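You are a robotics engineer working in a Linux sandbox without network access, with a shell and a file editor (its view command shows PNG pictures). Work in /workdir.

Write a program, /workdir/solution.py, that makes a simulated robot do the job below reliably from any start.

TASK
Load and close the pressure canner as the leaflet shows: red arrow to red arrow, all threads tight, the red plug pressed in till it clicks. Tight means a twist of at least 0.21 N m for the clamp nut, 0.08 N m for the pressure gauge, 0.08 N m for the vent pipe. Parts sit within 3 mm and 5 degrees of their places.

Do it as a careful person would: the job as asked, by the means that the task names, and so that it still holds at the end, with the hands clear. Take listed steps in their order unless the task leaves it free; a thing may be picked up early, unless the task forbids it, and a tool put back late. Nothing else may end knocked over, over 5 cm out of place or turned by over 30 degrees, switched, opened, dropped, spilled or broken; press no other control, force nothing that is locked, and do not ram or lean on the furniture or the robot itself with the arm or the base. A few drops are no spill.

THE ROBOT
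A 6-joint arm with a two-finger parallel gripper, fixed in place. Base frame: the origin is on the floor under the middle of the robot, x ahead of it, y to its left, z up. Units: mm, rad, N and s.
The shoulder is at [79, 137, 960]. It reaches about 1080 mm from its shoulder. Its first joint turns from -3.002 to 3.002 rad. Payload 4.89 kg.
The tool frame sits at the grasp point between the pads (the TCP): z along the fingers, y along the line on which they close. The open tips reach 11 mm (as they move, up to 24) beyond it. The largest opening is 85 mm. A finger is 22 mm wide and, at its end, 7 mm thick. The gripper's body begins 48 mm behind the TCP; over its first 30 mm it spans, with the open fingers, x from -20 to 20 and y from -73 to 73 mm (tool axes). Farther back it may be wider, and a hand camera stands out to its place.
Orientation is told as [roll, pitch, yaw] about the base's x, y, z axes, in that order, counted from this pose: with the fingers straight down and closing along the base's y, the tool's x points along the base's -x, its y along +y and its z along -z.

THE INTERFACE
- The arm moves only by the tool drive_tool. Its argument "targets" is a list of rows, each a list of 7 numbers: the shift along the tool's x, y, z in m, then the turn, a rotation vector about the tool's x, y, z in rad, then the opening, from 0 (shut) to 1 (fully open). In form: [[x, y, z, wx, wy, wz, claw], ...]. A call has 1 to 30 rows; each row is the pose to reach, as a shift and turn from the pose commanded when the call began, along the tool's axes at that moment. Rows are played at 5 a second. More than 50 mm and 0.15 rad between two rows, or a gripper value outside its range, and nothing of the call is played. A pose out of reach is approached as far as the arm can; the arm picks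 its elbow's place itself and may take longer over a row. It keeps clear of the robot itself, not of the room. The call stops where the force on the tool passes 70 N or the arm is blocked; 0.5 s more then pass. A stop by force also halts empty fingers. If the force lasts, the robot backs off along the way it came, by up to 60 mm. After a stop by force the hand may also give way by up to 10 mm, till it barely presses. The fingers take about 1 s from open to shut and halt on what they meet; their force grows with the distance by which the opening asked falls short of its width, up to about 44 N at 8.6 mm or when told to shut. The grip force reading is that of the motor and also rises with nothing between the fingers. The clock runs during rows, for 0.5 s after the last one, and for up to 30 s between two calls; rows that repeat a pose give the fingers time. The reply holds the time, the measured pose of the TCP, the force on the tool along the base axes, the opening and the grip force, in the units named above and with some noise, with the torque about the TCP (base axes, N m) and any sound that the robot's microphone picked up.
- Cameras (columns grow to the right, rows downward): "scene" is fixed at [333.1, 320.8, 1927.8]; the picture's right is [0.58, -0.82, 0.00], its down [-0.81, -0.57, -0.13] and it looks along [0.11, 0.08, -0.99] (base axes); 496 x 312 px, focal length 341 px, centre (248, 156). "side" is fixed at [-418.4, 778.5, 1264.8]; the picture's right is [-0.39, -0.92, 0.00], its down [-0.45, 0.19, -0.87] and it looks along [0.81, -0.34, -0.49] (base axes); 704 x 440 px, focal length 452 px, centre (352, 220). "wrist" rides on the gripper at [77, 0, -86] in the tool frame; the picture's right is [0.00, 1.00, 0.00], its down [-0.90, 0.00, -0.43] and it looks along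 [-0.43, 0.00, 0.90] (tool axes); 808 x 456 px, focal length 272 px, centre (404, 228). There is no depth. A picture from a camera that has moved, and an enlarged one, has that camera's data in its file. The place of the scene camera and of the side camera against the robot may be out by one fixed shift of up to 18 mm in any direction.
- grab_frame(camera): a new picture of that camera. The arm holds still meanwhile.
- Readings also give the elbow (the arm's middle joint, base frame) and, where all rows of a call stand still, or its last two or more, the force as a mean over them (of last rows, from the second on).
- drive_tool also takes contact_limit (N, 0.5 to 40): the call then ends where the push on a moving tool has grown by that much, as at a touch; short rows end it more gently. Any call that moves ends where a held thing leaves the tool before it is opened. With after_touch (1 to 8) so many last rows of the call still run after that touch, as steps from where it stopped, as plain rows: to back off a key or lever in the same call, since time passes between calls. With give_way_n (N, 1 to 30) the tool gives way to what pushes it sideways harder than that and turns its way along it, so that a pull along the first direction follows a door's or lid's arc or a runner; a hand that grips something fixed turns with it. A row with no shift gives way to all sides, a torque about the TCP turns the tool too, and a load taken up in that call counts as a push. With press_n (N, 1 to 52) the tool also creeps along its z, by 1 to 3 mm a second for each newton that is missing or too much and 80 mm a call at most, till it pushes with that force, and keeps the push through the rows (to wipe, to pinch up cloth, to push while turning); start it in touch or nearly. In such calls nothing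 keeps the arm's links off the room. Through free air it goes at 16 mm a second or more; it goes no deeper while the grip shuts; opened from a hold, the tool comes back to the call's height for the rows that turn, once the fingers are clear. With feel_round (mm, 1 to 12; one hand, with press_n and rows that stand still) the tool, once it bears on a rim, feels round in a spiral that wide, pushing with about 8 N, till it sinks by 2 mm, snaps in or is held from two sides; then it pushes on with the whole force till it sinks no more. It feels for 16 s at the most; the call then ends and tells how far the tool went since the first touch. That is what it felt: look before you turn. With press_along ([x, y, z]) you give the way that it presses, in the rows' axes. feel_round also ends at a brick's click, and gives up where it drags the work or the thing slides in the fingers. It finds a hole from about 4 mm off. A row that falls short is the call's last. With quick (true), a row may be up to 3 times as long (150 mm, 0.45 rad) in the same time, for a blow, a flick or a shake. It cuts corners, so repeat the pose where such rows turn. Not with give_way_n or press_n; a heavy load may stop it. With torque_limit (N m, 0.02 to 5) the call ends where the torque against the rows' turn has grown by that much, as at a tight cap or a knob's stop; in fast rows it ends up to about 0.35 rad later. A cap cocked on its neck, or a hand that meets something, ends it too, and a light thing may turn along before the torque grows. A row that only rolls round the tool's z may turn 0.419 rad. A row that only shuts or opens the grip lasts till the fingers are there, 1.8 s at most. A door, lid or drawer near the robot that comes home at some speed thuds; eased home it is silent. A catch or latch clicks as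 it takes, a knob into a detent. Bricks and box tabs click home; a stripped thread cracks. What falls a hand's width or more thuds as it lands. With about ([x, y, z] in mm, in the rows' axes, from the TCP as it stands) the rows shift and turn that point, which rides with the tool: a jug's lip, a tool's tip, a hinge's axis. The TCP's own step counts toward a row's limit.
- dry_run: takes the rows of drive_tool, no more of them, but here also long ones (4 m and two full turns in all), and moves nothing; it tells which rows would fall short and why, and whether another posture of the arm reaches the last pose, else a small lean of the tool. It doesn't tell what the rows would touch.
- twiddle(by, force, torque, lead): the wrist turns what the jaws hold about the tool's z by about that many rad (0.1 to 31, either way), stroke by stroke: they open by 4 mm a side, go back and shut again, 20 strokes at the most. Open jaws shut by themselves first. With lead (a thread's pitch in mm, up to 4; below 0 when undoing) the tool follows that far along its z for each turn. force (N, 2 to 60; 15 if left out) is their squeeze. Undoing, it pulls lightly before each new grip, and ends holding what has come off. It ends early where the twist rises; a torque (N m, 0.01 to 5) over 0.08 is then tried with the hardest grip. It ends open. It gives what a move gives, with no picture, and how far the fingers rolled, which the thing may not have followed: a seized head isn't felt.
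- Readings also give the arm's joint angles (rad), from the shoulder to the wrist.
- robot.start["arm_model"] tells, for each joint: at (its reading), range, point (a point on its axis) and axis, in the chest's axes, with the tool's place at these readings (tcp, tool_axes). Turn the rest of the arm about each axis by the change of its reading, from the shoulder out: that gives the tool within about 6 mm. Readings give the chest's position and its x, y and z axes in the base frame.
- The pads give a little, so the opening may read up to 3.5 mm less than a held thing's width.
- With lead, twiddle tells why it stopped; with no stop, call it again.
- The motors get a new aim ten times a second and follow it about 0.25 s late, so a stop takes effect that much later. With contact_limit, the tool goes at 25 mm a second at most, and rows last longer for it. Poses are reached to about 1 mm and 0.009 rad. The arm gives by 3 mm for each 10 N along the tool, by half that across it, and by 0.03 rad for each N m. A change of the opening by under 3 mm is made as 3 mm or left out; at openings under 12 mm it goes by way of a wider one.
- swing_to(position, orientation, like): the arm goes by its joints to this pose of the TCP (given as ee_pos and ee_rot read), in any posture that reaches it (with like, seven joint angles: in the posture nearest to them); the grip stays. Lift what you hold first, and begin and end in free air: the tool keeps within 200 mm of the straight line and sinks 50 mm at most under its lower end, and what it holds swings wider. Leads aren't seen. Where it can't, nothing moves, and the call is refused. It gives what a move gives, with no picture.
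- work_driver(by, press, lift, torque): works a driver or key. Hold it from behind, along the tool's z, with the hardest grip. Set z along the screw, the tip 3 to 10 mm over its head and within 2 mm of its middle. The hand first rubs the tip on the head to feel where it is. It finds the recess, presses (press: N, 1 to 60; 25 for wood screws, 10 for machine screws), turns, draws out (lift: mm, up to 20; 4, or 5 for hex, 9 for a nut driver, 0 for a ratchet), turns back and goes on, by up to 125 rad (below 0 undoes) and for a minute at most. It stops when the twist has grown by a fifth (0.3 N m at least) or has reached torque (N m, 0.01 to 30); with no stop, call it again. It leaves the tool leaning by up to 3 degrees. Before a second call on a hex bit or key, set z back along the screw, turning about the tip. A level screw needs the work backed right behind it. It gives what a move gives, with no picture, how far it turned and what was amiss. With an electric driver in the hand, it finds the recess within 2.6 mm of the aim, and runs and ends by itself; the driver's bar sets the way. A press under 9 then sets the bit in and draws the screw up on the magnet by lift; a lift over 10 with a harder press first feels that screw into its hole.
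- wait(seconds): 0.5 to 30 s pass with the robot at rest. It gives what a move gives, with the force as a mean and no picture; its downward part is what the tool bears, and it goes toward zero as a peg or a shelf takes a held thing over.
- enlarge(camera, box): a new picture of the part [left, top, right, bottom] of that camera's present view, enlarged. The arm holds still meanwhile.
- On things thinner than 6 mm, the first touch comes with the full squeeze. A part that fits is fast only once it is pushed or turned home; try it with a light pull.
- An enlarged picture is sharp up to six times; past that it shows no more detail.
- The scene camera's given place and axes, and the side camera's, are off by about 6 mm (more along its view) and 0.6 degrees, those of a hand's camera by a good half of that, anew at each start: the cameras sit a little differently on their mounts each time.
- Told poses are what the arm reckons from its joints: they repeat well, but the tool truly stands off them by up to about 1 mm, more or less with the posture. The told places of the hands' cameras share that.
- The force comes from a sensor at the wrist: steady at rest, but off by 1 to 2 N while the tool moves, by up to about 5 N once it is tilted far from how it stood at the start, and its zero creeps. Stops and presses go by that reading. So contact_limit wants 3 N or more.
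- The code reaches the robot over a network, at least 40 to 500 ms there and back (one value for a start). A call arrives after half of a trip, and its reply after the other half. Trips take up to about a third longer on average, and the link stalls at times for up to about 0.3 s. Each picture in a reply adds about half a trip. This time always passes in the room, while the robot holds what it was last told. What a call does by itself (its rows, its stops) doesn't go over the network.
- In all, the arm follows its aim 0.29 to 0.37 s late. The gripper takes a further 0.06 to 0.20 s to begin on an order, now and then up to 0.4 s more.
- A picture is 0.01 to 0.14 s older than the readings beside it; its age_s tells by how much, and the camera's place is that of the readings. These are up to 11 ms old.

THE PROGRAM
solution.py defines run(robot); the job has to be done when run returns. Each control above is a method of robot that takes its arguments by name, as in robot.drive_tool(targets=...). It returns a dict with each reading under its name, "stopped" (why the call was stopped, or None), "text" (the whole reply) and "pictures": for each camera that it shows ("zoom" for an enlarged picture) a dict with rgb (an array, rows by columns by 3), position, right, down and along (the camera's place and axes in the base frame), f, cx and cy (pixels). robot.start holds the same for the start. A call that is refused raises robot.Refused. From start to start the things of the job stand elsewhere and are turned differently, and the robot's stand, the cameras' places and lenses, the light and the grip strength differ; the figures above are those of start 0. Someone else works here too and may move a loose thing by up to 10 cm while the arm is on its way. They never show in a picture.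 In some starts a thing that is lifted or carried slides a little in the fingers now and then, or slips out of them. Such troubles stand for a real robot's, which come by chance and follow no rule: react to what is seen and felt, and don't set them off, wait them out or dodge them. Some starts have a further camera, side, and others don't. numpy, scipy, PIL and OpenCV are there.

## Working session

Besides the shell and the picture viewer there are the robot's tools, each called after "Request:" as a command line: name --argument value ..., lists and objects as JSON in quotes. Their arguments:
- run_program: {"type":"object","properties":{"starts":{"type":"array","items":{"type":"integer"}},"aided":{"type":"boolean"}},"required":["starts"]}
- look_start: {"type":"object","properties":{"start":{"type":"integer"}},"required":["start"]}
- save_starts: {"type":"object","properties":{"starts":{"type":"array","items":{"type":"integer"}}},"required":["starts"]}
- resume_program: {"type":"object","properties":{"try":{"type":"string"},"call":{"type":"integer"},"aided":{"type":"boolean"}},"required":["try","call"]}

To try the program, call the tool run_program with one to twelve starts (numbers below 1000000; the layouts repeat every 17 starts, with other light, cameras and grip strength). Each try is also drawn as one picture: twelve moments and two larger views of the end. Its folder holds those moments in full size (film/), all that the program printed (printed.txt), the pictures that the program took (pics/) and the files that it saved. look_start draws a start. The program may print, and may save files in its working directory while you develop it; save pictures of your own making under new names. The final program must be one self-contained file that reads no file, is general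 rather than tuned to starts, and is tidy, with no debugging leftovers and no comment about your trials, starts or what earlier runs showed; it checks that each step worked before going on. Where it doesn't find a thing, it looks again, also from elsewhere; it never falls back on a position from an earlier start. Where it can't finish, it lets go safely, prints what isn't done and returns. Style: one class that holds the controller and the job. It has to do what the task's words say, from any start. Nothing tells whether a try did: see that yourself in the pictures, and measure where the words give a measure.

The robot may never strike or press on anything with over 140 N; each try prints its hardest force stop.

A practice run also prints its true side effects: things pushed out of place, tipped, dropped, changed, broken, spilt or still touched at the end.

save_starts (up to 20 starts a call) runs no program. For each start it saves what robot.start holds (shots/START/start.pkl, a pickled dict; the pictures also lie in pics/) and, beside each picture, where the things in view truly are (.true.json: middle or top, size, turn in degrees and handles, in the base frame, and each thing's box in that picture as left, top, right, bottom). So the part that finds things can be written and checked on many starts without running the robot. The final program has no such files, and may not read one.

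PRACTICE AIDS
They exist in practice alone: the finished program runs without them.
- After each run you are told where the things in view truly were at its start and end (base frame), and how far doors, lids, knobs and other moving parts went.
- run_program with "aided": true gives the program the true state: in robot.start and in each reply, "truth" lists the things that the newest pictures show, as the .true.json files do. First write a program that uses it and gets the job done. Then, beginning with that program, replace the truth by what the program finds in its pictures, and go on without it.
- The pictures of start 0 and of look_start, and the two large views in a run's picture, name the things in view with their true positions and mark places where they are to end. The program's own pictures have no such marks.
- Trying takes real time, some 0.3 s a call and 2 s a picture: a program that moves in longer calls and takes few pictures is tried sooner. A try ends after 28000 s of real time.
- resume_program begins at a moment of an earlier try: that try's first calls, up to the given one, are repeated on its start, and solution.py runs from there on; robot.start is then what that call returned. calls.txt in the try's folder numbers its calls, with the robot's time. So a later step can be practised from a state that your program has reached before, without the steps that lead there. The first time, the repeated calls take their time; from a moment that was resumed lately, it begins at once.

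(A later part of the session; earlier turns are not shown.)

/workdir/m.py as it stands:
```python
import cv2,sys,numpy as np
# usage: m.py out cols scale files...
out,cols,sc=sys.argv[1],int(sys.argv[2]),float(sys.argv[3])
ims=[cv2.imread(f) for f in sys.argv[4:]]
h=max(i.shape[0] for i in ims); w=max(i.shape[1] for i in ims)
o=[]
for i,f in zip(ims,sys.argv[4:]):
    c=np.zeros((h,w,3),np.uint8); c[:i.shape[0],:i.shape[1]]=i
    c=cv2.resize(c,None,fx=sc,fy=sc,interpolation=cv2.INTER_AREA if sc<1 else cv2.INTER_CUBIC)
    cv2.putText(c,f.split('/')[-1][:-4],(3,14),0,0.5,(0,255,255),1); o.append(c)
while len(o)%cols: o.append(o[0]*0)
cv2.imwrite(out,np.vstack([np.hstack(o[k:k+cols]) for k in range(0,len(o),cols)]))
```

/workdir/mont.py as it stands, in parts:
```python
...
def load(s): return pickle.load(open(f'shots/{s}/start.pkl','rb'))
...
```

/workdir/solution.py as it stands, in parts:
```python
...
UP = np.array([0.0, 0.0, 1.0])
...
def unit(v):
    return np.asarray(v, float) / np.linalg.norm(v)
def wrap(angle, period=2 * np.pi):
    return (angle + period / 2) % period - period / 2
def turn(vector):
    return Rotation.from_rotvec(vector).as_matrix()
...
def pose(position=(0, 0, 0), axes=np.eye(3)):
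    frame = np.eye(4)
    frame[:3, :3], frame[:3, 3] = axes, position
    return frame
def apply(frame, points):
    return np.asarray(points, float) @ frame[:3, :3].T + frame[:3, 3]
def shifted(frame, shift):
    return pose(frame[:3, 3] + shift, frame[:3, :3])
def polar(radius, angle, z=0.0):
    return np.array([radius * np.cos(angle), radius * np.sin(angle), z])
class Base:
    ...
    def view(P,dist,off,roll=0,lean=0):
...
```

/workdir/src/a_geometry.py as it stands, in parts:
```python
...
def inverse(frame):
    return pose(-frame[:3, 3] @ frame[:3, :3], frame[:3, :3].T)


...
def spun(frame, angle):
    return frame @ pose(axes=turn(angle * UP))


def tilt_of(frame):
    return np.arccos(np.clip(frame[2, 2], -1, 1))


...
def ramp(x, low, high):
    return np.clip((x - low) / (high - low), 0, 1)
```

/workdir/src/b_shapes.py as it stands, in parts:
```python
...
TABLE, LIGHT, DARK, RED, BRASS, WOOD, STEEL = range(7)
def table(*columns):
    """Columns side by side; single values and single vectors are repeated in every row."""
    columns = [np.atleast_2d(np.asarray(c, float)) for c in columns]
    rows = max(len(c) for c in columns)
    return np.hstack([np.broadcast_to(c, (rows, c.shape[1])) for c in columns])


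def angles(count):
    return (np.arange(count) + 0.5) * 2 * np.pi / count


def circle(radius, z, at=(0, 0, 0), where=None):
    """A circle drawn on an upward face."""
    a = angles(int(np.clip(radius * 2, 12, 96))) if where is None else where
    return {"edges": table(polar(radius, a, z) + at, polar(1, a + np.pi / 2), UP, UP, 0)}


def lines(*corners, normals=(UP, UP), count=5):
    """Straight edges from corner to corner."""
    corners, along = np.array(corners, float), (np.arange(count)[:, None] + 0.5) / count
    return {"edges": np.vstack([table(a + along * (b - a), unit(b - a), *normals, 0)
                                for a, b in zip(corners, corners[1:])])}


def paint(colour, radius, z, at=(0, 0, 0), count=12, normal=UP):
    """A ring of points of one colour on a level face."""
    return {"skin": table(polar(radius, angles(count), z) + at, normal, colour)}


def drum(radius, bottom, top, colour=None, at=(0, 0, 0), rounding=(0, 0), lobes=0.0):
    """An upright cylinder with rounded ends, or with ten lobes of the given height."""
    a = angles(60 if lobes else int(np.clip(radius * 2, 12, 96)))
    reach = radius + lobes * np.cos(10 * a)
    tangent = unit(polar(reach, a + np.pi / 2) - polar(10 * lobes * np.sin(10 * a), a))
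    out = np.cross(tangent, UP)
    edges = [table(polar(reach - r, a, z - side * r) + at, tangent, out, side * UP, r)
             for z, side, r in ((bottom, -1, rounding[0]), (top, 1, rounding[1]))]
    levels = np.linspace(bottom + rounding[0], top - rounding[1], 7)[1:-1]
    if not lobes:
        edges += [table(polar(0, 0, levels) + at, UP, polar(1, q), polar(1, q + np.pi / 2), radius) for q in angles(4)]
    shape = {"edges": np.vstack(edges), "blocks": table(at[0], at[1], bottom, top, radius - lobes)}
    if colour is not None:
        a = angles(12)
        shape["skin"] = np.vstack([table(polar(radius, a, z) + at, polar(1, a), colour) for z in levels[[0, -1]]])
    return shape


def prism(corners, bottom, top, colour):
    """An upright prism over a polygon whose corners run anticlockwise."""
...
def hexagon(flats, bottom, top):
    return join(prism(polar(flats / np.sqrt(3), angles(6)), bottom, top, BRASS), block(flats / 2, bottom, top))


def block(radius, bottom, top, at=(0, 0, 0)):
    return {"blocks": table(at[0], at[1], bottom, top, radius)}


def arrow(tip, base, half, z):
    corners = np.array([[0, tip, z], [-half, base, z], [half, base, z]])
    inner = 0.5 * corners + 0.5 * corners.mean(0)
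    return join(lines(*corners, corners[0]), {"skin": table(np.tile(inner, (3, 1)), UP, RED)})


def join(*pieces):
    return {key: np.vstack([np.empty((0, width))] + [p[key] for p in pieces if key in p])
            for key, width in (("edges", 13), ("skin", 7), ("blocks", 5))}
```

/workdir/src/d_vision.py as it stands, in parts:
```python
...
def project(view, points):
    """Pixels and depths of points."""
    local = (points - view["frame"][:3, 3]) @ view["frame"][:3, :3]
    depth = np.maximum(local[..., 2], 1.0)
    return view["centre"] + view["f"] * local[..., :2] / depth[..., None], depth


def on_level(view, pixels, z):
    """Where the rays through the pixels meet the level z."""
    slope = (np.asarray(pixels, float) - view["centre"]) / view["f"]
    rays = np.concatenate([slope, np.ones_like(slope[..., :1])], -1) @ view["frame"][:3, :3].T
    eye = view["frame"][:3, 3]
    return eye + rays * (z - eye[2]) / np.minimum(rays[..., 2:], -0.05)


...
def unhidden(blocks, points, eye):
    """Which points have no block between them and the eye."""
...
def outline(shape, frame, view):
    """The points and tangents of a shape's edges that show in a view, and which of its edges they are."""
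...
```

View /workdir/v/a.png

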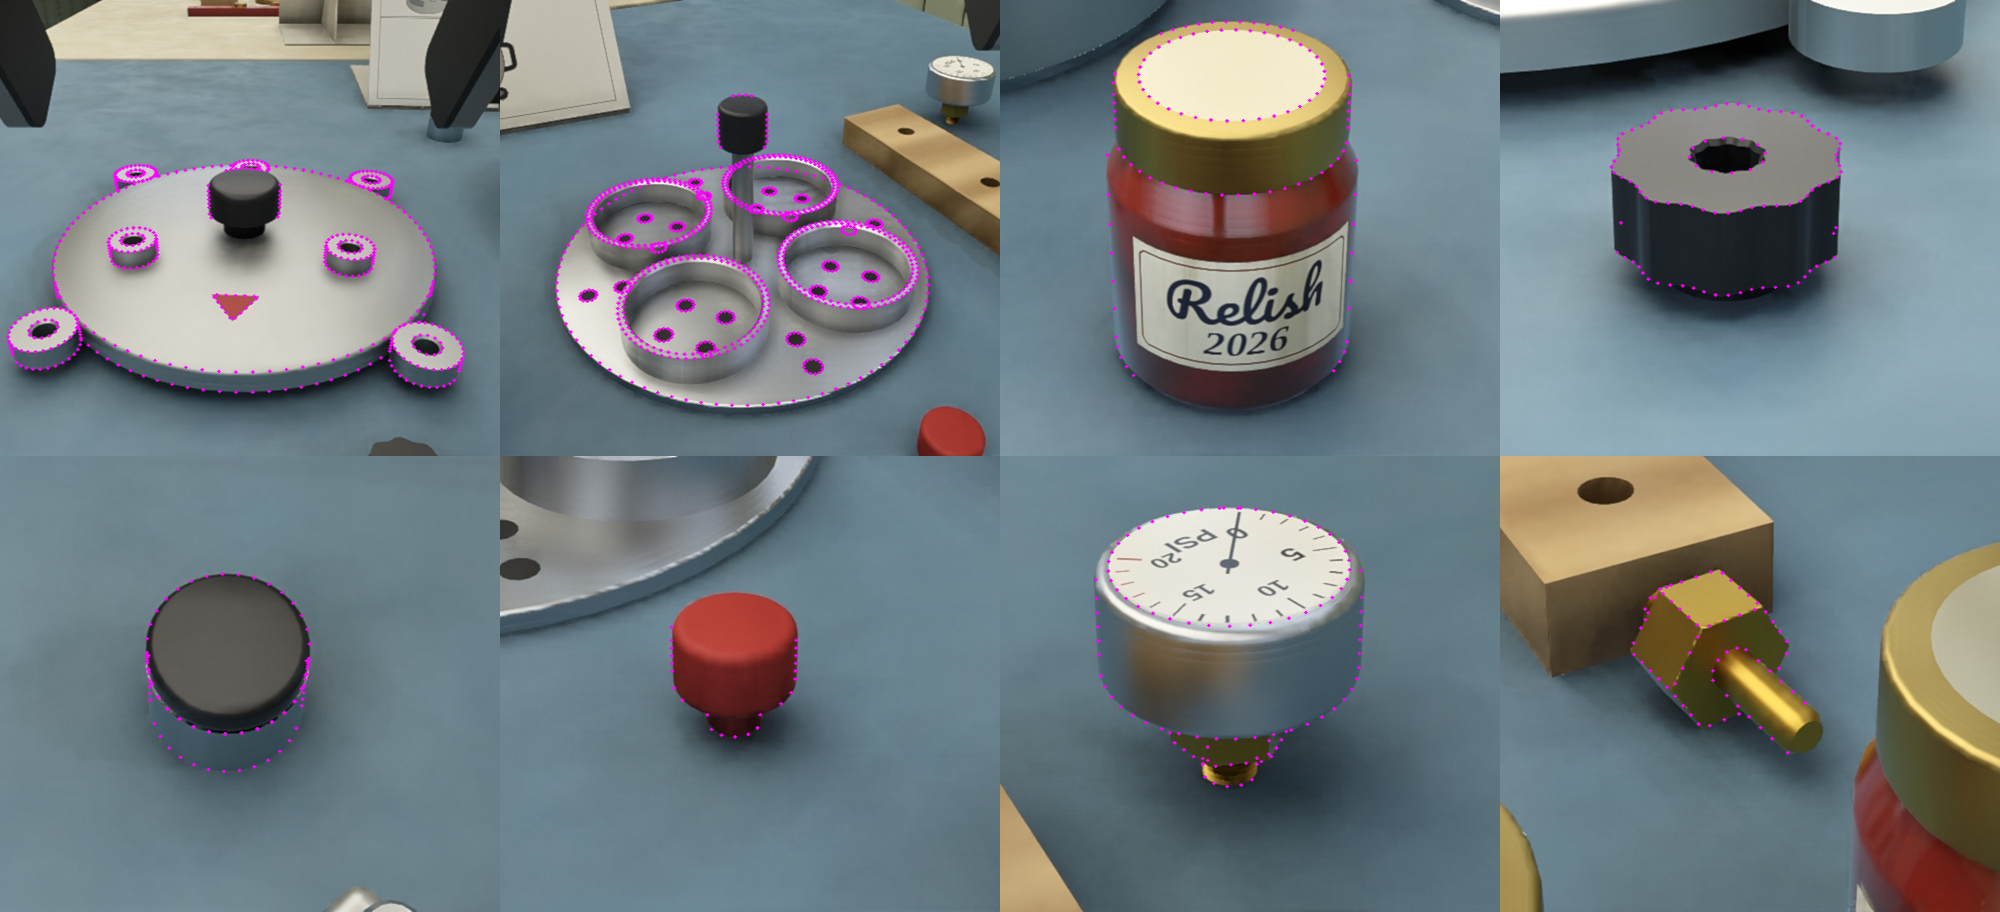

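```bash
cd /workdir
python3 - <<'E'
s=open('src/b_shapes.py').read()
s=s.replace('''    shape = {"edges": np.vstack(edges), "blocks": table(at[0], at[1], bottom, top, radius - lobes)}''','''    shape = {"edges": np.vstack(edges), **block(radius - lobes, bottom + rounding[0], top - rounding[1], at)}''')
open('src/b_shapes.py','w').write(s)
E
cat > src/c_parts.py <<'E'

STUDS = polar(118.5, angles(4))
RINGS = polar(51.9, angles(4))
BOSSES = dict(zip(("gauge", "pipe", "plug"), polar(63.8, np.radians([90, -30, 210]))))
POT_RIM, POT_FLOOR, STUD_TOP, LID_SEAT = 105.0, 6.2, 131.0, 97.8
RACK_PLATE, LUG_TOP, BOSS_TOP, STEM = 5.0, 17.7, 33.6, 8.0


def pot_shape():
    rim = angles(96)
    rim = rim[(abs(wrap(rim - np.pi / 4, np.pi / 2)) > 0.14) & (abs(wrap(rim + np.pi / 2)) > 0.19)]
    tab = [(-15.8, -108, 103.5), (-15.8, -128.7, 103.5), (15.8, -128.7, 103.5), (15.8, -108, 103.5)]
    handles = [(side * x, y, 0) for side in (-1, 1) for x, y in ((112, -28), (126, -20), (126, 0), (126, 20), (112, 28))]
    return join(circle(106, POT_RIM, where=rim), circle(95.1, POT_RIM), lines(*tab), arrow(-109.4, -128.7, 12, 103.5),
                paint(LIGHT, 100.5, POT_RIM, count=24), block(105, 0, POT_RIM - 0.5), block(18, 95, 103, (0, -116, 0)),
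                *[join(drum(3.3, POT_RIM, STUD_TOP, at=at), block(14, 88, 103, at)) for at in STUDS],
                *[block(13, 62, 84, at) for at in handles])


def lid_shape():
    lugs = [join(drum(14.6, 7.8, LUG_TOP, at=at), circle(6.2, LUG_TOP, at), paint(LIGHT, 10.5, LUG_TOP, at, 4))
            for at in STUDS]
    bosses = [join(drum(12, 24, BOSS_TOP, at=at), circle(6, BOSS_TOP, at)) for at in BOSSES.values()]
    return join(drum(104.6, 6.2, 17.6), *lugs, *bosses, drum(19.5, 33, 53, rounding=(2.6, 2.6)),
                arrow(-80.5, -62.8, 10.9, 24), paint(LIGHT, 92, 21), paint(DARK, 10, 53))


def rack_shape():
    square = angles(4) + np.pi / 4
    spots = np.vstack([at + polar(14, square) for at in RINGS] + [polar(59.9, square), polar(75.9, square)])
    return join(circle(89, RACK_PLATE), drum(10.7, 68, 88, rounding=(2.3, 2.3)), block(88, 0, RACK_PLATE),
                *[circle(3.8, RACK_PLATE, at) for at in spots], *[circle(31.4, 19, at, angles(24)) for at in RINGS],
                {"skin": table(spots + RACK_PLATE * UP, UP, DARK)}, paint(DARK, 4, 88, count=6),
                *[paint(LIGHT, 14, RACK_PLATE, at, 4) for at in RINGS], paint(LIGHT, 85, RACK_PLATE))


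def holder_shape():
    spots = [(x, y, 20) for x in (-14, 14) for y in np.linspace(-88, 88, 9)]
    return join(prism([(22.5, -95, 0), (22.5, 95, 0), (-22.5, 95, 0), (-22.5, -95, 0)], 0, 20, STEEL),
                {"skin": table(spots * 2, UP, WOOD)}, *[circle(5.3, 20, (0, y, 0)) for y in (-65, 0, 65)])


# keys:   a colour that gives the part away, a point amid that colour, and the least and greatest radius of the patch
# period: the turn about its axis after which the part looks the same (0: round)
# rests:  the tilts (degrees) at which it can lie
# grip:   the height and width of the place where the fingers take it, and the lowest height their tips may reach
PARTS = {
    "pot": dict(shape=pot_shape(), keys=[(RED, (0, -122, 103.5), 2.5, 9)], period=360, rests=[0], count=1),
    "lid": dict(shape=lid_shape(), keys=[(RED, (0, -69, 24), 2.5, 9)], period=360, rests=[0], count=1,
                grip=(43, 39, 33)),
    "rack": dict(shape=rack_shape(), keys=[(DARK, (0, 0, 80), 7, 17)], period=90, rests=[0], count=1,
                 grip=(78, 21.5, 65)),
    "jar": dict(shape=join(circle(19.2, 70), drum(24.4, 56.2, 70, BRASS, rounding=(0, 1.8)),
                           drum(26.6, 0, 53.3, rounding=(3, 4)), paint(LIGHT, 12, 70), paint(BRASS, 21.5, 70),
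                           {"skin": drum(26.6, -2, 60, RED)["skin"]}),
                keys=[(LIGHT, (0, 0, 70), 10, 27), (RED, (0, 0, 28), 7, 30)], period=0, rests=[0, 90], count=4,
                grip=(63, 49, 54)),
    "holder": dict(shape=holder_shape(), keys=[(WOOD, (0, 0, 15), 14, 32)], period=180, rests=[0], count=1),
    "gauge": dict(shape=join(drum(22.1, 21.8, 42, STEEL, rounding=(1, 2.7)), circle(19.9, 42), hexagon(18.2, STEM, 21.8),
                             drum(4.6, 0, STEM), paint(LIGHT, 8, 42), paint(LIGHT, 15, 42)),
                  keys=[(LIGHT, (0, 0, 42), 6, 25), (BRASS, (0, 0, 13), 3.5, 13)], period=60, rests=[0, 53, 180], count=1,
                  grip=(32, 44.5, 20)),
    "pipe": dict(shape=join(drum(4.5, 0, STEM, BRASS), hexagon(20.6, STEM, 21.8),
                            drum(3.9, 21.8, 44, BRASS, rounding=(0, 2)), paint(BRASS, 7, 21.8, count=6)),
                 keys=[(BRASS, (0, 0, 15), 6, 15)], period=60, rests=[90, 65, 0], count=1, grip=(15, 23, 9.5)),
    "nut": dict(shape=join(drum(14.8, 5, 17, DARK, lobes=0.6), circle(5, 17), drum(11, 0, 5), paint(DARK, 10, 17),
                           paint(DARK, 8, 0, normal=-UP)),
                keys=[(DARK, (0, 0, 12), 7, 20)], period=36, rests=[0, 180, 90], count=4, grip=(11, 30.5, 3.5)),
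    "weight": dict(shape=join(drum(15.7, 18.5, 26, DARK, rounding=(0, 1.5)), drum(15.5, 0, 18.5, STEEL),
                              paint(DARK, 5, 26), paint(DARK, 12, 26)),
                   keys=[(DARK, (0, 0, 24), 3, 20)], period=0, rests=[0, 90, 180], count=1, grip=(15, 31.5, 6)),
    "plug": dict(shape=join(drum(10.4, STEM, 21, RED, rounding=(1.4, 2.4)), drum(4.5, 0, STEM, RED), paint(RED, 5, 21),
                            paint(RED, 7.5, STEM, normal=-UP)),
                 keys=[(RED, (0, 0, 15), 5.5, 14)], period=0, rests=[0, 55, 90, 180], count=1, grip=(14.5, 21, 10)),
}

E
cat > src/e_detect.py <<'E'

def colour_classes(rgb, table_colour):
    """For each pixel, how well it fits each colour class. The table's blue serves as the white balance."""
    image = cv2.GaussianBlur(rgb.astype(np.float32), (0, 0), 0.7) * np.float32([0.46, 0.62, 0.74] / table_colour)
    red, green, blue = cv2.split(image)
    bright = (red + green + blue) / 3
    warm, ruddy = (red - blue) / (red + blue + 0.03), (red - green) / (red + green + 0.03)
    plain = ramp(warm, 0.26, 0.16)
    grey = plain * ramp(warm, -0.17, -0.09)
    yellow = ramp(ruddy, 0.36, 0.26)
    return np.stack([ramp(warm, -0.07, -0.15) * ramp(bright, 0.13, 0.25),
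                     grey * ramp(bright, 0.45, 0.62),
                     np.maximum(grey * ramp(bright, 0.66, 0.5), plain * ramp(bright, 0.3, 0.2)),
                     ramp(ruddy, 0.14, 0.26) * ramp(green - blue, 0.16 * red + 0.06, 0.08 * red + 0.03),
                     yellow * ramp(warm, 0.17, 0.3),
                     yellow * ramp(warm, 0.1, 0.18) * ramp(warm, 0.62, 0.48) * ramp(ruddy, 0.0, 0.04),
                     ramp(warm, 0.5, 0.3)])


def table_colour_of(rgb):
    """The median colour of the blue table top."""
    pixels = rgb.reshape(-1, 3)[::7].astype(float)
    blue = pixels[(pixels[:, 2] > 1.15 * pixels[:, 0] + 5) & (pixels[:, 1] > pixels[:, 0])]
    return np.median(blue if len(blue) > 100 else pixels, axis=0) + 1


def table_region(classes):
    """The part of a picture that the table top spans, with whatever stands on it."""
    blue = cv2.morphologyEx(np.uint8(classes[TABLE] > 0.7), cv2.MORPH_OPEN, np.ones((9, 9)))
    _, labels, stats, _ = cv2.connectedComponentsWithStats(blue)
    areas = stats[:, cv2.CC_STAT_AREA] * (np.arange(len(stats)) > 0)
    points = cv2.findNonZero(np.uint8(areas > max(0.05 * areas.max(), 1))[labels])
    region = np.zeros_like(blue)
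    if points is not None:
        cv2.fillConvexPoly(region, cv2.convexHull(points), 1)
    return region


def patches(view, colour, level, least, most):
    """Pixels amid patches of a colour whose inscribed radius (mm, at that level) lies between least and most."""
    mask = cv2.morphologyEx(np.uint8(view["classes"][colour] * view["free"] > 0.5), cv2.MORPH_CLOSE, np.ones((3, 3)))
    count, labels, stats, _ = cv2.connectedComponentsWithStats(1 - mask)
    grain = (view["frame"][2, 3] - level) / view["f"]
    mask |= np.uint8(stats[:, cv2.CC_STAT_AREA] * grain ** 2 < 200)[labels]
    depth = cv2.distanceTransform(mask, cv2.DIST_L2, 5)
    rows, columns = np.nonzero((depth >= cv2.dilate(depth, np.ones((5, 5))) - 0.3) & (depth > 1.5) & (view["region"] > 0))
    pixels = np.column_stack([columns, rows])
    points = on_level(view, pixels, level)
    radii = depth[rows, columns] * project(view, points)[1] / view["f"]
    kept = []
    for k in np.argsort(-radii):
        if least < radii[k] < most and all(np.linalg.norm(points[k] - points[j]) > max(9, least) for j in kept):
            kept.append(k)
    return pixels[kept]


def colour_match(shape, frame, view):
    """How well a shape's colours, and the bare table round it, match the view; with the best nearby frame."""
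    eye = apply(inverse(frame), view["frame"][:3, 3])
    points, normals, colours = np.split(shape["skin"], [3, 6], axis=1)
    facing = dot(unit(eye - points), normals)
    shown = (facing > 0.15) & unhidden(shape["blocks"], points, eye)
    pixels, depth = project(view, apply(frame, points[shown]))
    if len(pixels) < 6:
        return 0.0, frame
    grain = depth.mean() / view["f"]
    rim = project(view, apply(frame, hull_points(shape)))[0]
    ways = polar(1, angles(16))[:, :2]
    around = rim[np.argmax(rim @ ways.T, axis=0)] + ways * (3.5 / grain + 1)
    steps = np.linspace(-6, 6, 7)
    shifts = np.stack(np.meshgrid(steps, steps), -1).reshape(-1, 2) / grain

    def look_up(places):
        places = np.rint(shifts[:, None] + places).astype(int)
        height, width = view["free"].shape
        row, column = np.clip(places[..., 1], 0, height - 1), np.clip(places[..., 0], 0, width - 1)
        return row, column, view["free"][row, column] * (row == places[..., 1]) * (column == places[..., 0])

    row, column, free = look_up(pixels)
    colours = colours[shown, 0].astype(int)
    weight = facing[shown] * np.where(colours == STEEL, 0.2, 1.0)
    inside = (view["classes"][colours, row, column] * free + 0.3 * (1 - free)) @ weight / weight.sum()
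    row, column, free = look_up(around)
    outside = np.mean(np.maximum(view["classes"][TABLE, row, column], 0.7 * view["classes"][WOOD, row, column]) * free, 1)
    score = inside ** 2 * (0.25 + 0.75 * outside) - 1e-3 * np.linalg.norm(shifts, axis=1) * grain
    best = np.argmax(score)
    ends = on_level(view, [pixels.mean(0), pixels.mean(0) + shifts[best]], apply(frame, points[shown])[:, 2].mean())
    return score[best], shifted(frame, ends[1] - ends[0])


def hull_points(shape):
    """Points that span a shape."""
    if "hull" not in shape:
        rims = [polar(radius, angles(12), z) + (x, y, 0) for x, y, *levels, radius in shape["blocks"] for z in levels]
        points = np.vstack([shape["edges"][:, :3], *rims])
        shape["hull"] = points[ConvexHull(points).vertices]
    return shape["hull"]


def resting_frames(kind):
    """The ways in which a part can lie at the origin."""
    part = PARTS[kind]
    if "frames" not in part:
        part["frames"] = []
        for tilt in np.radians(part["rests"]):
            if 0.1 < tilt < 3:
                headings = angles(16)
            else:
                headings = np.radians(np.arange(0, part["period"], 6) if part["period"] > 60 else [0])
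            for heading in headings:
                axes = turn(heading * UP) @ turn([0, tilt, 0])
                part["frames"].append(pose(-np.min(hull_points(part["shape"]) @ axes[2]) * UP, axes))
    return part["frames"]


def doubt_at_rest(kind, frame, level=3.0, height=1.0):
    """How far the frame of a part that lies on the table may be out."""
    if kind in ("pot", "lid", "rack", "holder") or abs(frame[2, 2]) > 0.99:
        return [level, level, height, 1e-4, 1e-4, 0.15]
    return [level, level, height + 1, 0.12, 0.12, 0.2]


def fit_spun(kind, frame, views, doubt, reaches):
    """fit(), also trying other turns about the axis for a part with lobes or corners."""
    period = np.radians(PARTS[kind]["period"])
    spins = np.arange(3) * period / 3 if 0 < period < 1.1 else [0]
    return max((fit(PARTS[kind]["shape"], spun(frame, spin), views, doubt, reaches)[:2] for spin in spins),
               key=lambda result: result[1])


def detect(view, kinds, table_z, within=None):
    """The parts of these kinds that lie on the table in a view: (score, kind, frame), the best first.

    within: a point and a distance to which the search is confined."""
    found = []
    for kind in kinds:
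        part, guesses = PARTS[kind], []
        for colour, key, least, most in part["keys"]:
            for pixel in patches(view, colour, table_z + key[2], least, most):
                if within and np.linalg.norm(on_level(view, pixel, table_z + key[2])[:2] - within[0][:2]) > within[1]:
                    continue
                best = {}
                for frame in resting_frames(kind):
                    anchor = apply(frame, key)
                    frame = shifted(frame, on_level(view, pixel, table_z + anchor[2]) - anchor)
                    rest = round(np.degrees(tilt_of(frame)))
                    best[rest] = max(best.get(rest, (0.0, frame)), colour_match(part["shape"], frame, view),
                                     key=lambda match: match[0])
                guesses += [(score * (1 if rest == part["rests"][0] else 0.85), frame)
                            for rest, (score, frame) in best.items() if score > 0.25]
        for score, frame in sorted(guesses, key=lambda guess: -guess[0])[:3 * part["count"] + 4]:
            frame, support = fit_spun(kind, frame, [view], doubt_at_rest(kind, frame), (6, 4, 2.5, 1.5))
            found.append((score * support, kind, frame))
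    return sorted(found, key=lambda item: -item[0])

E
cat > load.py <<'E'
import numpy as np, cv2, pickle, glob, time, os
from scipy.spatial import ConvexHull
from scipy.spatial.transform import Rotation
np.set_printoptions(precision=2,suppress=True,linewidth=170)
for _f in sorted(glob.glob('/workdir/src/*.py')):
    if not os.path.basename(_f).startswith('0'): exec(compile(open(_f).read(),_f,'exec'))
def draw(v,shape,fr,im=None,col=(255,0,255)):
    im=v['rgb'][:,:,::-1].copy() if im is None else im; X,T=outline(shape,fr,v)[:2]
    for u in project(v,X)[0]: cv2.circle(im,(int(u[0]*16),int(u[1]*16)),14,col,-1,cv2.LINE_AA,4)
    return im
NAMES=dict(pot='canner pot',lid='canner lid',rack='jar rack',jar='small relish jar',holder='fittings holder',gauge='pressure gauge',pipe='vent pipe',nut='clamp nut',weight='regulator weight',plug='safety plug')
MID=dict(pot=(0,-11.5,65),lid=(0,0,26),rack=(0,0,44),jar=(0,0,35),holder=(0,0,10),gauge=(0,0,21),pipe=(0,0,22),nut=(0,0,8.5),weight=(0,0,13),plug=(0,0,10.5))
E
cat > t_det.py <<'E'
from load import *
import sys
M,_=pickle.load(open('cal.pkl','rb'))
def mk(p,mount,tc):
    fr=pose(p['position'],np.column_stack([p['right'],p['down'],p['along']])); u,_,vt=np.linalg.svd(fr[:3,:3]); fr[:3,:3]=u@vt
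    free=np.ones((456,808),np.float32)
    for poly in ([(318,278),(285,282),(235,362),(100,375),(45,456),(345,456),(290,400),(318,340)],): 
        cv2.fillPoly(free,[np.array(poly)],0); cv2.fillPoly(free,[np.array([(820-x,y) for x,y in poly])],0)
    free[425:]=0
    v=dict(rgb=p['rgb'],frame=fr@mount,f=p['f'],centre=np.array([p['cx'],p['cy']])-0.5,free=free,blurred={})
    v['classes']=colour_classes(p['rgb'],tc); v['region']=table_region(v['classes']); return v
if __name__=='__main__':
  for s in (0,10,11,14):
    pics,truth=pickle.load(open(f'runs/007_start{s}/data.pkl','rb')); tc=np.median([table_colour_of(pics[f's{k}']['rgb']) for k in range(6)],0)
    good={};bad={}; t0=time.time(); ims=[]
    for k in range(6):
        v=mk(pics[f's{k}'],M[s],tc); 
        pal=np.array([(200,120,40),(255,255,255),(90,0,90),(0,0,255),(0,200,255),(0,90,60),(0,0,0)],float)
        ims.append(np.clip(np.einsum('khw,kc->hwc',v['classes'],pal),0,255).astype(np.uint8)[::-1,::-1])
        for sc,kind,fr in detect(v,PARTS,734.5):
            c=apply(fr,MID[kind]); ts=[t for t in truth if t['name']==NAMES[kind]]; t=min(ts,key=lambda t:np.linalg.norm(c-t['centre'])); e=np.linalg.norm(c-t['centre'])
            if e<(14 if t['centre'][2]==768 else 8) and abs(np.degrees(tilt_of(fr))-t['tilt'])<20: key=(kind,tuple(t['centre'])); good[key]=max(good.get(key,0),round(float(sc),2))
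            else:
                o=min(truth,key=lambda t:np.linalg.norm(c-t['centre'])); bad.setdefault(kind,[]).append((round(float(sc),2),k,int(np.degrees(tilt_of(fr))),o['name'].split()[-1],int(np.linalg.norm(c-o['centre']))))
    print(s,tc,round(time.time()-t0,1))
    for kind in PARTS: print('  ',kind,[v for k,v in good.items() if k[0]==kind],sorted(bad.get(kind,[]))[::-1][:3])
    cv2.imwrite(f'v/cls{s}.png',np.hstack([ims[1],ims[5]]))
E
python3 t_det.py; python3 m.py v/a.png 1 0.9 v/cls0.png v/cls14.png
```

```text
0 [147.75 175.5  187.  ] 34.4
   pot [0.32] [(0.04, 1, 0, 'jar', 119)]
   lid [0.48] []
   rack [0.3] []
   jar [] []
   holder [] []
   gauge [0.64] [(0.59, 0, 0, 'jar', 17), (0.53, 1, 0, 'jar', 16), (0.52, 0, 0, 'jar', 29)]
   pipe [0.29] [(0.27, 5, 0, 'pipe', 15), (0.24, 0, 63, 'pipe', 9), (0.24, 0, 0, 'pipe', 14)]
   nut [0.92, 0.84, 0.75, 0.94] [(0.69, 4, 0, 'weight', 6), (0.55, 3, 179, 'nut', 0), (0.5, 1, 179, 'nut', 1)]
   weight [0.83] [(0.62, 3, 0, 'nut', 4), (0.62, 1, 0, 'nut', 5), (0.58, 1, 0, 'nut', 6)]
   plug [0.92] [(0.82, 0, 53, 'plug', 4), (0.8, 1, 52, 'plug', 3), (0.48, 0, 93, 'plug', 3)]
10 [124.  160.5 178.5] 39.1
   pot [0.39] [(0.1, 4, 0, 'leaflet', 75), (0.09, 4, 0, 'leaflet', 92), (0.03, 5, 0, 'rack', 79)]
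   lid [0.79] [(0.1, 4, 0, 'leaflet', 159)]
   rack [0.7] []
   jar [0.19] []
   holder [] []
   gauge [] [(0.66, 0, 0, 'jar', 30), (0.63, 1, 0, 'jar', 25), (0.62, 5, 0, 'jar', 25)]
   pipe [0.15] [(0.37, 4, 69, 'pipe', 13), (0.28, 5, 59, 'pipe', 16), (0.25, 4, 85, 'pipe', 9)]
   nut [0.88, 0.84, 0.9, 0.69] [(0.65, 4, 0, 'weight', 5), (0.59, 5, 0, 'weight', 11), (0.53, 1, 179, 'nut', 3)]
   weight [0.94] [(0.66, 1, 0, 'nut', 5), (0.65, 3, 0, 'nut', 7), (0.58, 2, 0, 'nut', 8)]
   plug [0.88] [(0.66, 5, 54, 'plug', 3), (0.61, 1, 55, 'plug', 7), (0.42, 5, 90, 'plug', 1)]
11 [124.5 147.  157. ] 31.8
   pot [0.44] [(0.11, 4, 0, 'leaflet', 76), (0.06, 1, 0, 'leaflet', 163), (0.05, 4, 0, 'leaflet', 91)]
   lid [0.64] [(0.07, 4, 0, 'leaflet', 162)]
   rack [0.77] []
   jar [] []
   holder [] []
   gauge [] [(0.58, 0, 0, 'jar', 33), (0.55, 1, 0, 'jar', 18), (0.54, 0, 0, 'jar', 20)]
   pipe [] [(0.31, 0, 63, 'pipe', 19), (0.3, 4, 85, 'pipe', 16), (0.28, 4, 63, 'pipe', 9)]
   nut [0.86, 0.86, 0.82, 0.77] [(0.64, 2, 0, 'weight', 7), (0.61, 1, 0, 'weight', 6), (0.55, 1, 179, 'nut', 5)]
   weight [0.9] [(0.71, 2, 0, 'nut', 4), (0.71, 2, 0, 'nut', 4), (0.67, 1, 0, 'nut', 6)]
   plug [1.0] [(0.82, 1, 51, 'plug', 4), (0.58, 0, 53, 'plug', 4), (0.51, 1, 90, 'plug', 4)]
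14 [110. 131. 137.] 36.6
   pot [0.46] [(0.1, 4, 0, 'leaflet', 71), (0.06, 4, 0, 'leaflet', 96), (0.06, 0, 0, 'jar', 39)]
   lid [0.51] [(0.07, 4, 0, 'leaflet', 140), (0.05, 4, 0, 'leaflet', 191)]
   rack [0.44] [(0.04, 1, 0, 'lid', 28)]
   jar [0.24, 0.2, 0.18] []
   holder [] []
   gauge [0.44] [(0.67, 0, 0, 'jar', 19), (0.57, 5, 49, 'gauge', 15), (0.54, 1, 0, 'jar', 36)]
   pipe [0.34] [(0.45, 5, 0, 'pipe', 9), (0.19, 5, 92, 'pipe', 15), (0.19, 5, 62, 'pipe', 13)]
   nut [0.91, 0.9, 0.84, 0.88] [(0.73, 2, 0, 'weight', 7), (0.72, 1, 0, 'weight', 5), (0.61, 3, 86, 'lid', 313)]
   weight [0.86] [(0.68, 2, 0, 'nut', 6), (0.67, 2, 0, 'nut', 6), (0.64, 3, 0, 'nut', 4)]
   plug [0.96] [(0.81, 1, 53, 'plug', 4), (0.7, 0, 54, 'plug', 3), (0.49, 1, 90, 'plug', 3)]
```

View /workdir/v/a.png

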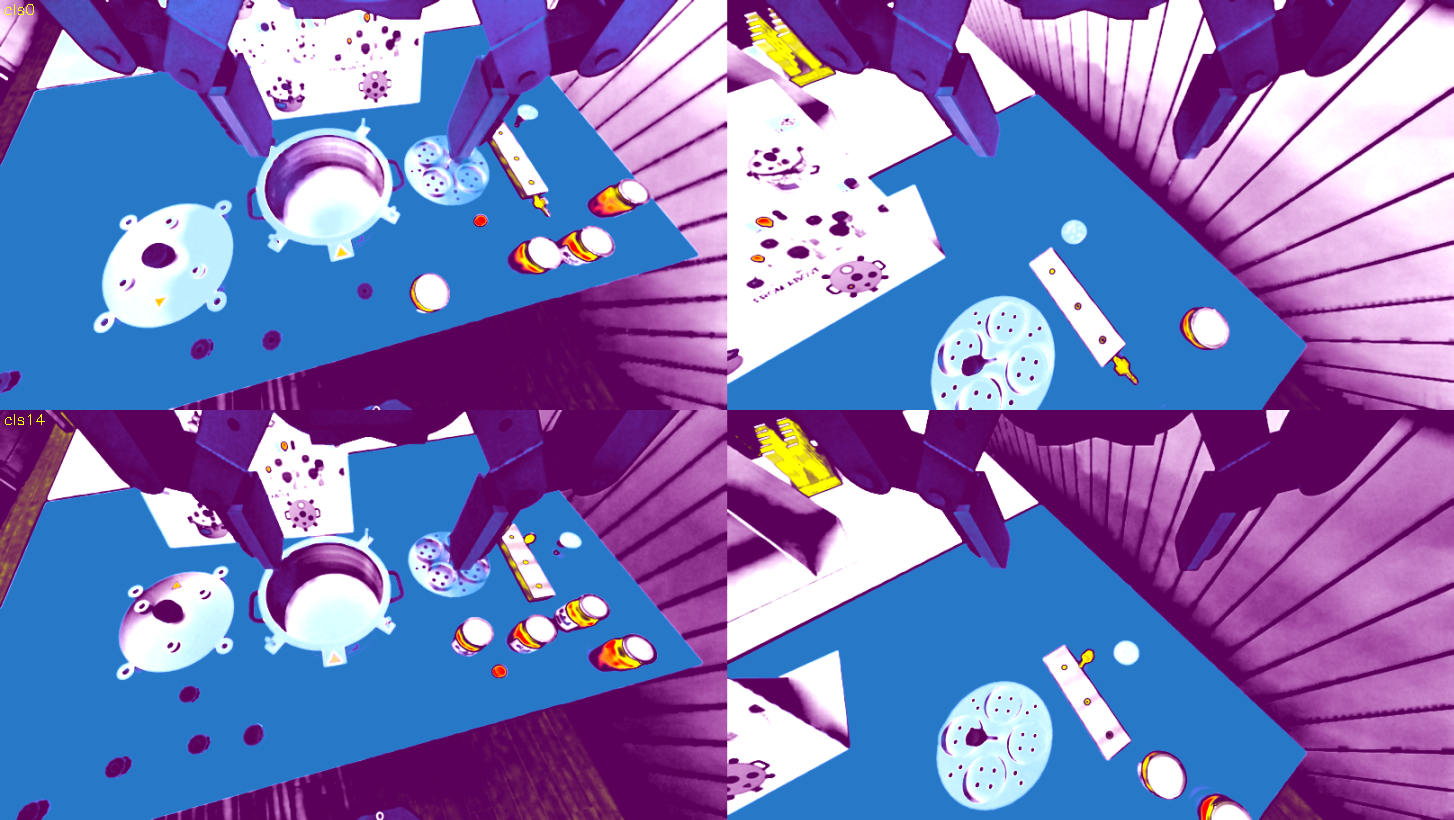

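```bash
cd /workdir && ls -la && wc -l src/* motion.py lib2.py load.py t_det.py
```

```text
total 96
drwxr-xr-x  8 agent agent 4096 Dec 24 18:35 .
drwxr-xr-x 22 root  root  4096 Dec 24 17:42 ..
-rw-r--r--  1 agent agent 1670 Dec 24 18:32 cal.pkl
-rw-r--r--  1 agent agent 2698 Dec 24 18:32 dims.py
-rw-r--r--  1 agent agent 3098 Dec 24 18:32 dims2.py
-rw-r--r--  1 agent agent 2240 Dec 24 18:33 dims3.py
-rw-r--r--  1 agent agent 1899 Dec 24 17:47 lib.py
-rw-r--r--  1 agent agent 3429 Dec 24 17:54 lib2.py
-rw-r--r--  1 agent agent  941 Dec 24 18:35 load.py
-rw-r--r--  1 agent agent  627 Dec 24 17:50 m.py
-rw-r--r--  1 agent agent  660 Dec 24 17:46 mont.py
-rw-r--r--  1 agent agent 3624 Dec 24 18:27 motion.py
drwxr-xr-x  2 agent agent 4096 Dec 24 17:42 pics
drwxr-xr-x 11 agent agent 4096 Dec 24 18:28 runs
drwxr-xr-x 19 agent agent 4096 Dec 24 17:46 shots
-rw-r--r--  1 agent agent 6216 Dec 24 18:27 solution.py
drwxr-xr-x  2 agent agent 4096 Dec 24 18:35 src
drwxr-xr-x  3 agent agent 4096 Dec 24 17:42 start0
-rw-r--r--  1 agent agent 2043 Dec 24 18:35 t_det.py
-rw-r--r--  1 agent agent 2429 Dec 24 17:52 tri.py
-rw-r--r--  1 agent agent  569 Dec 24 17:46 truths.py
drwxr-xr-x  2 agent agent 4096 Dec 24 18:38 v
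   75 src/a_geometry.py
   91 src/b_shapes.py
   76 src/c_parts.py
  123 src/d_vision.py
  155 src/e_detect.py
   71 motion.py
   61 lib2.py
   12 load.py
   27 t_det.py
  691 total
```

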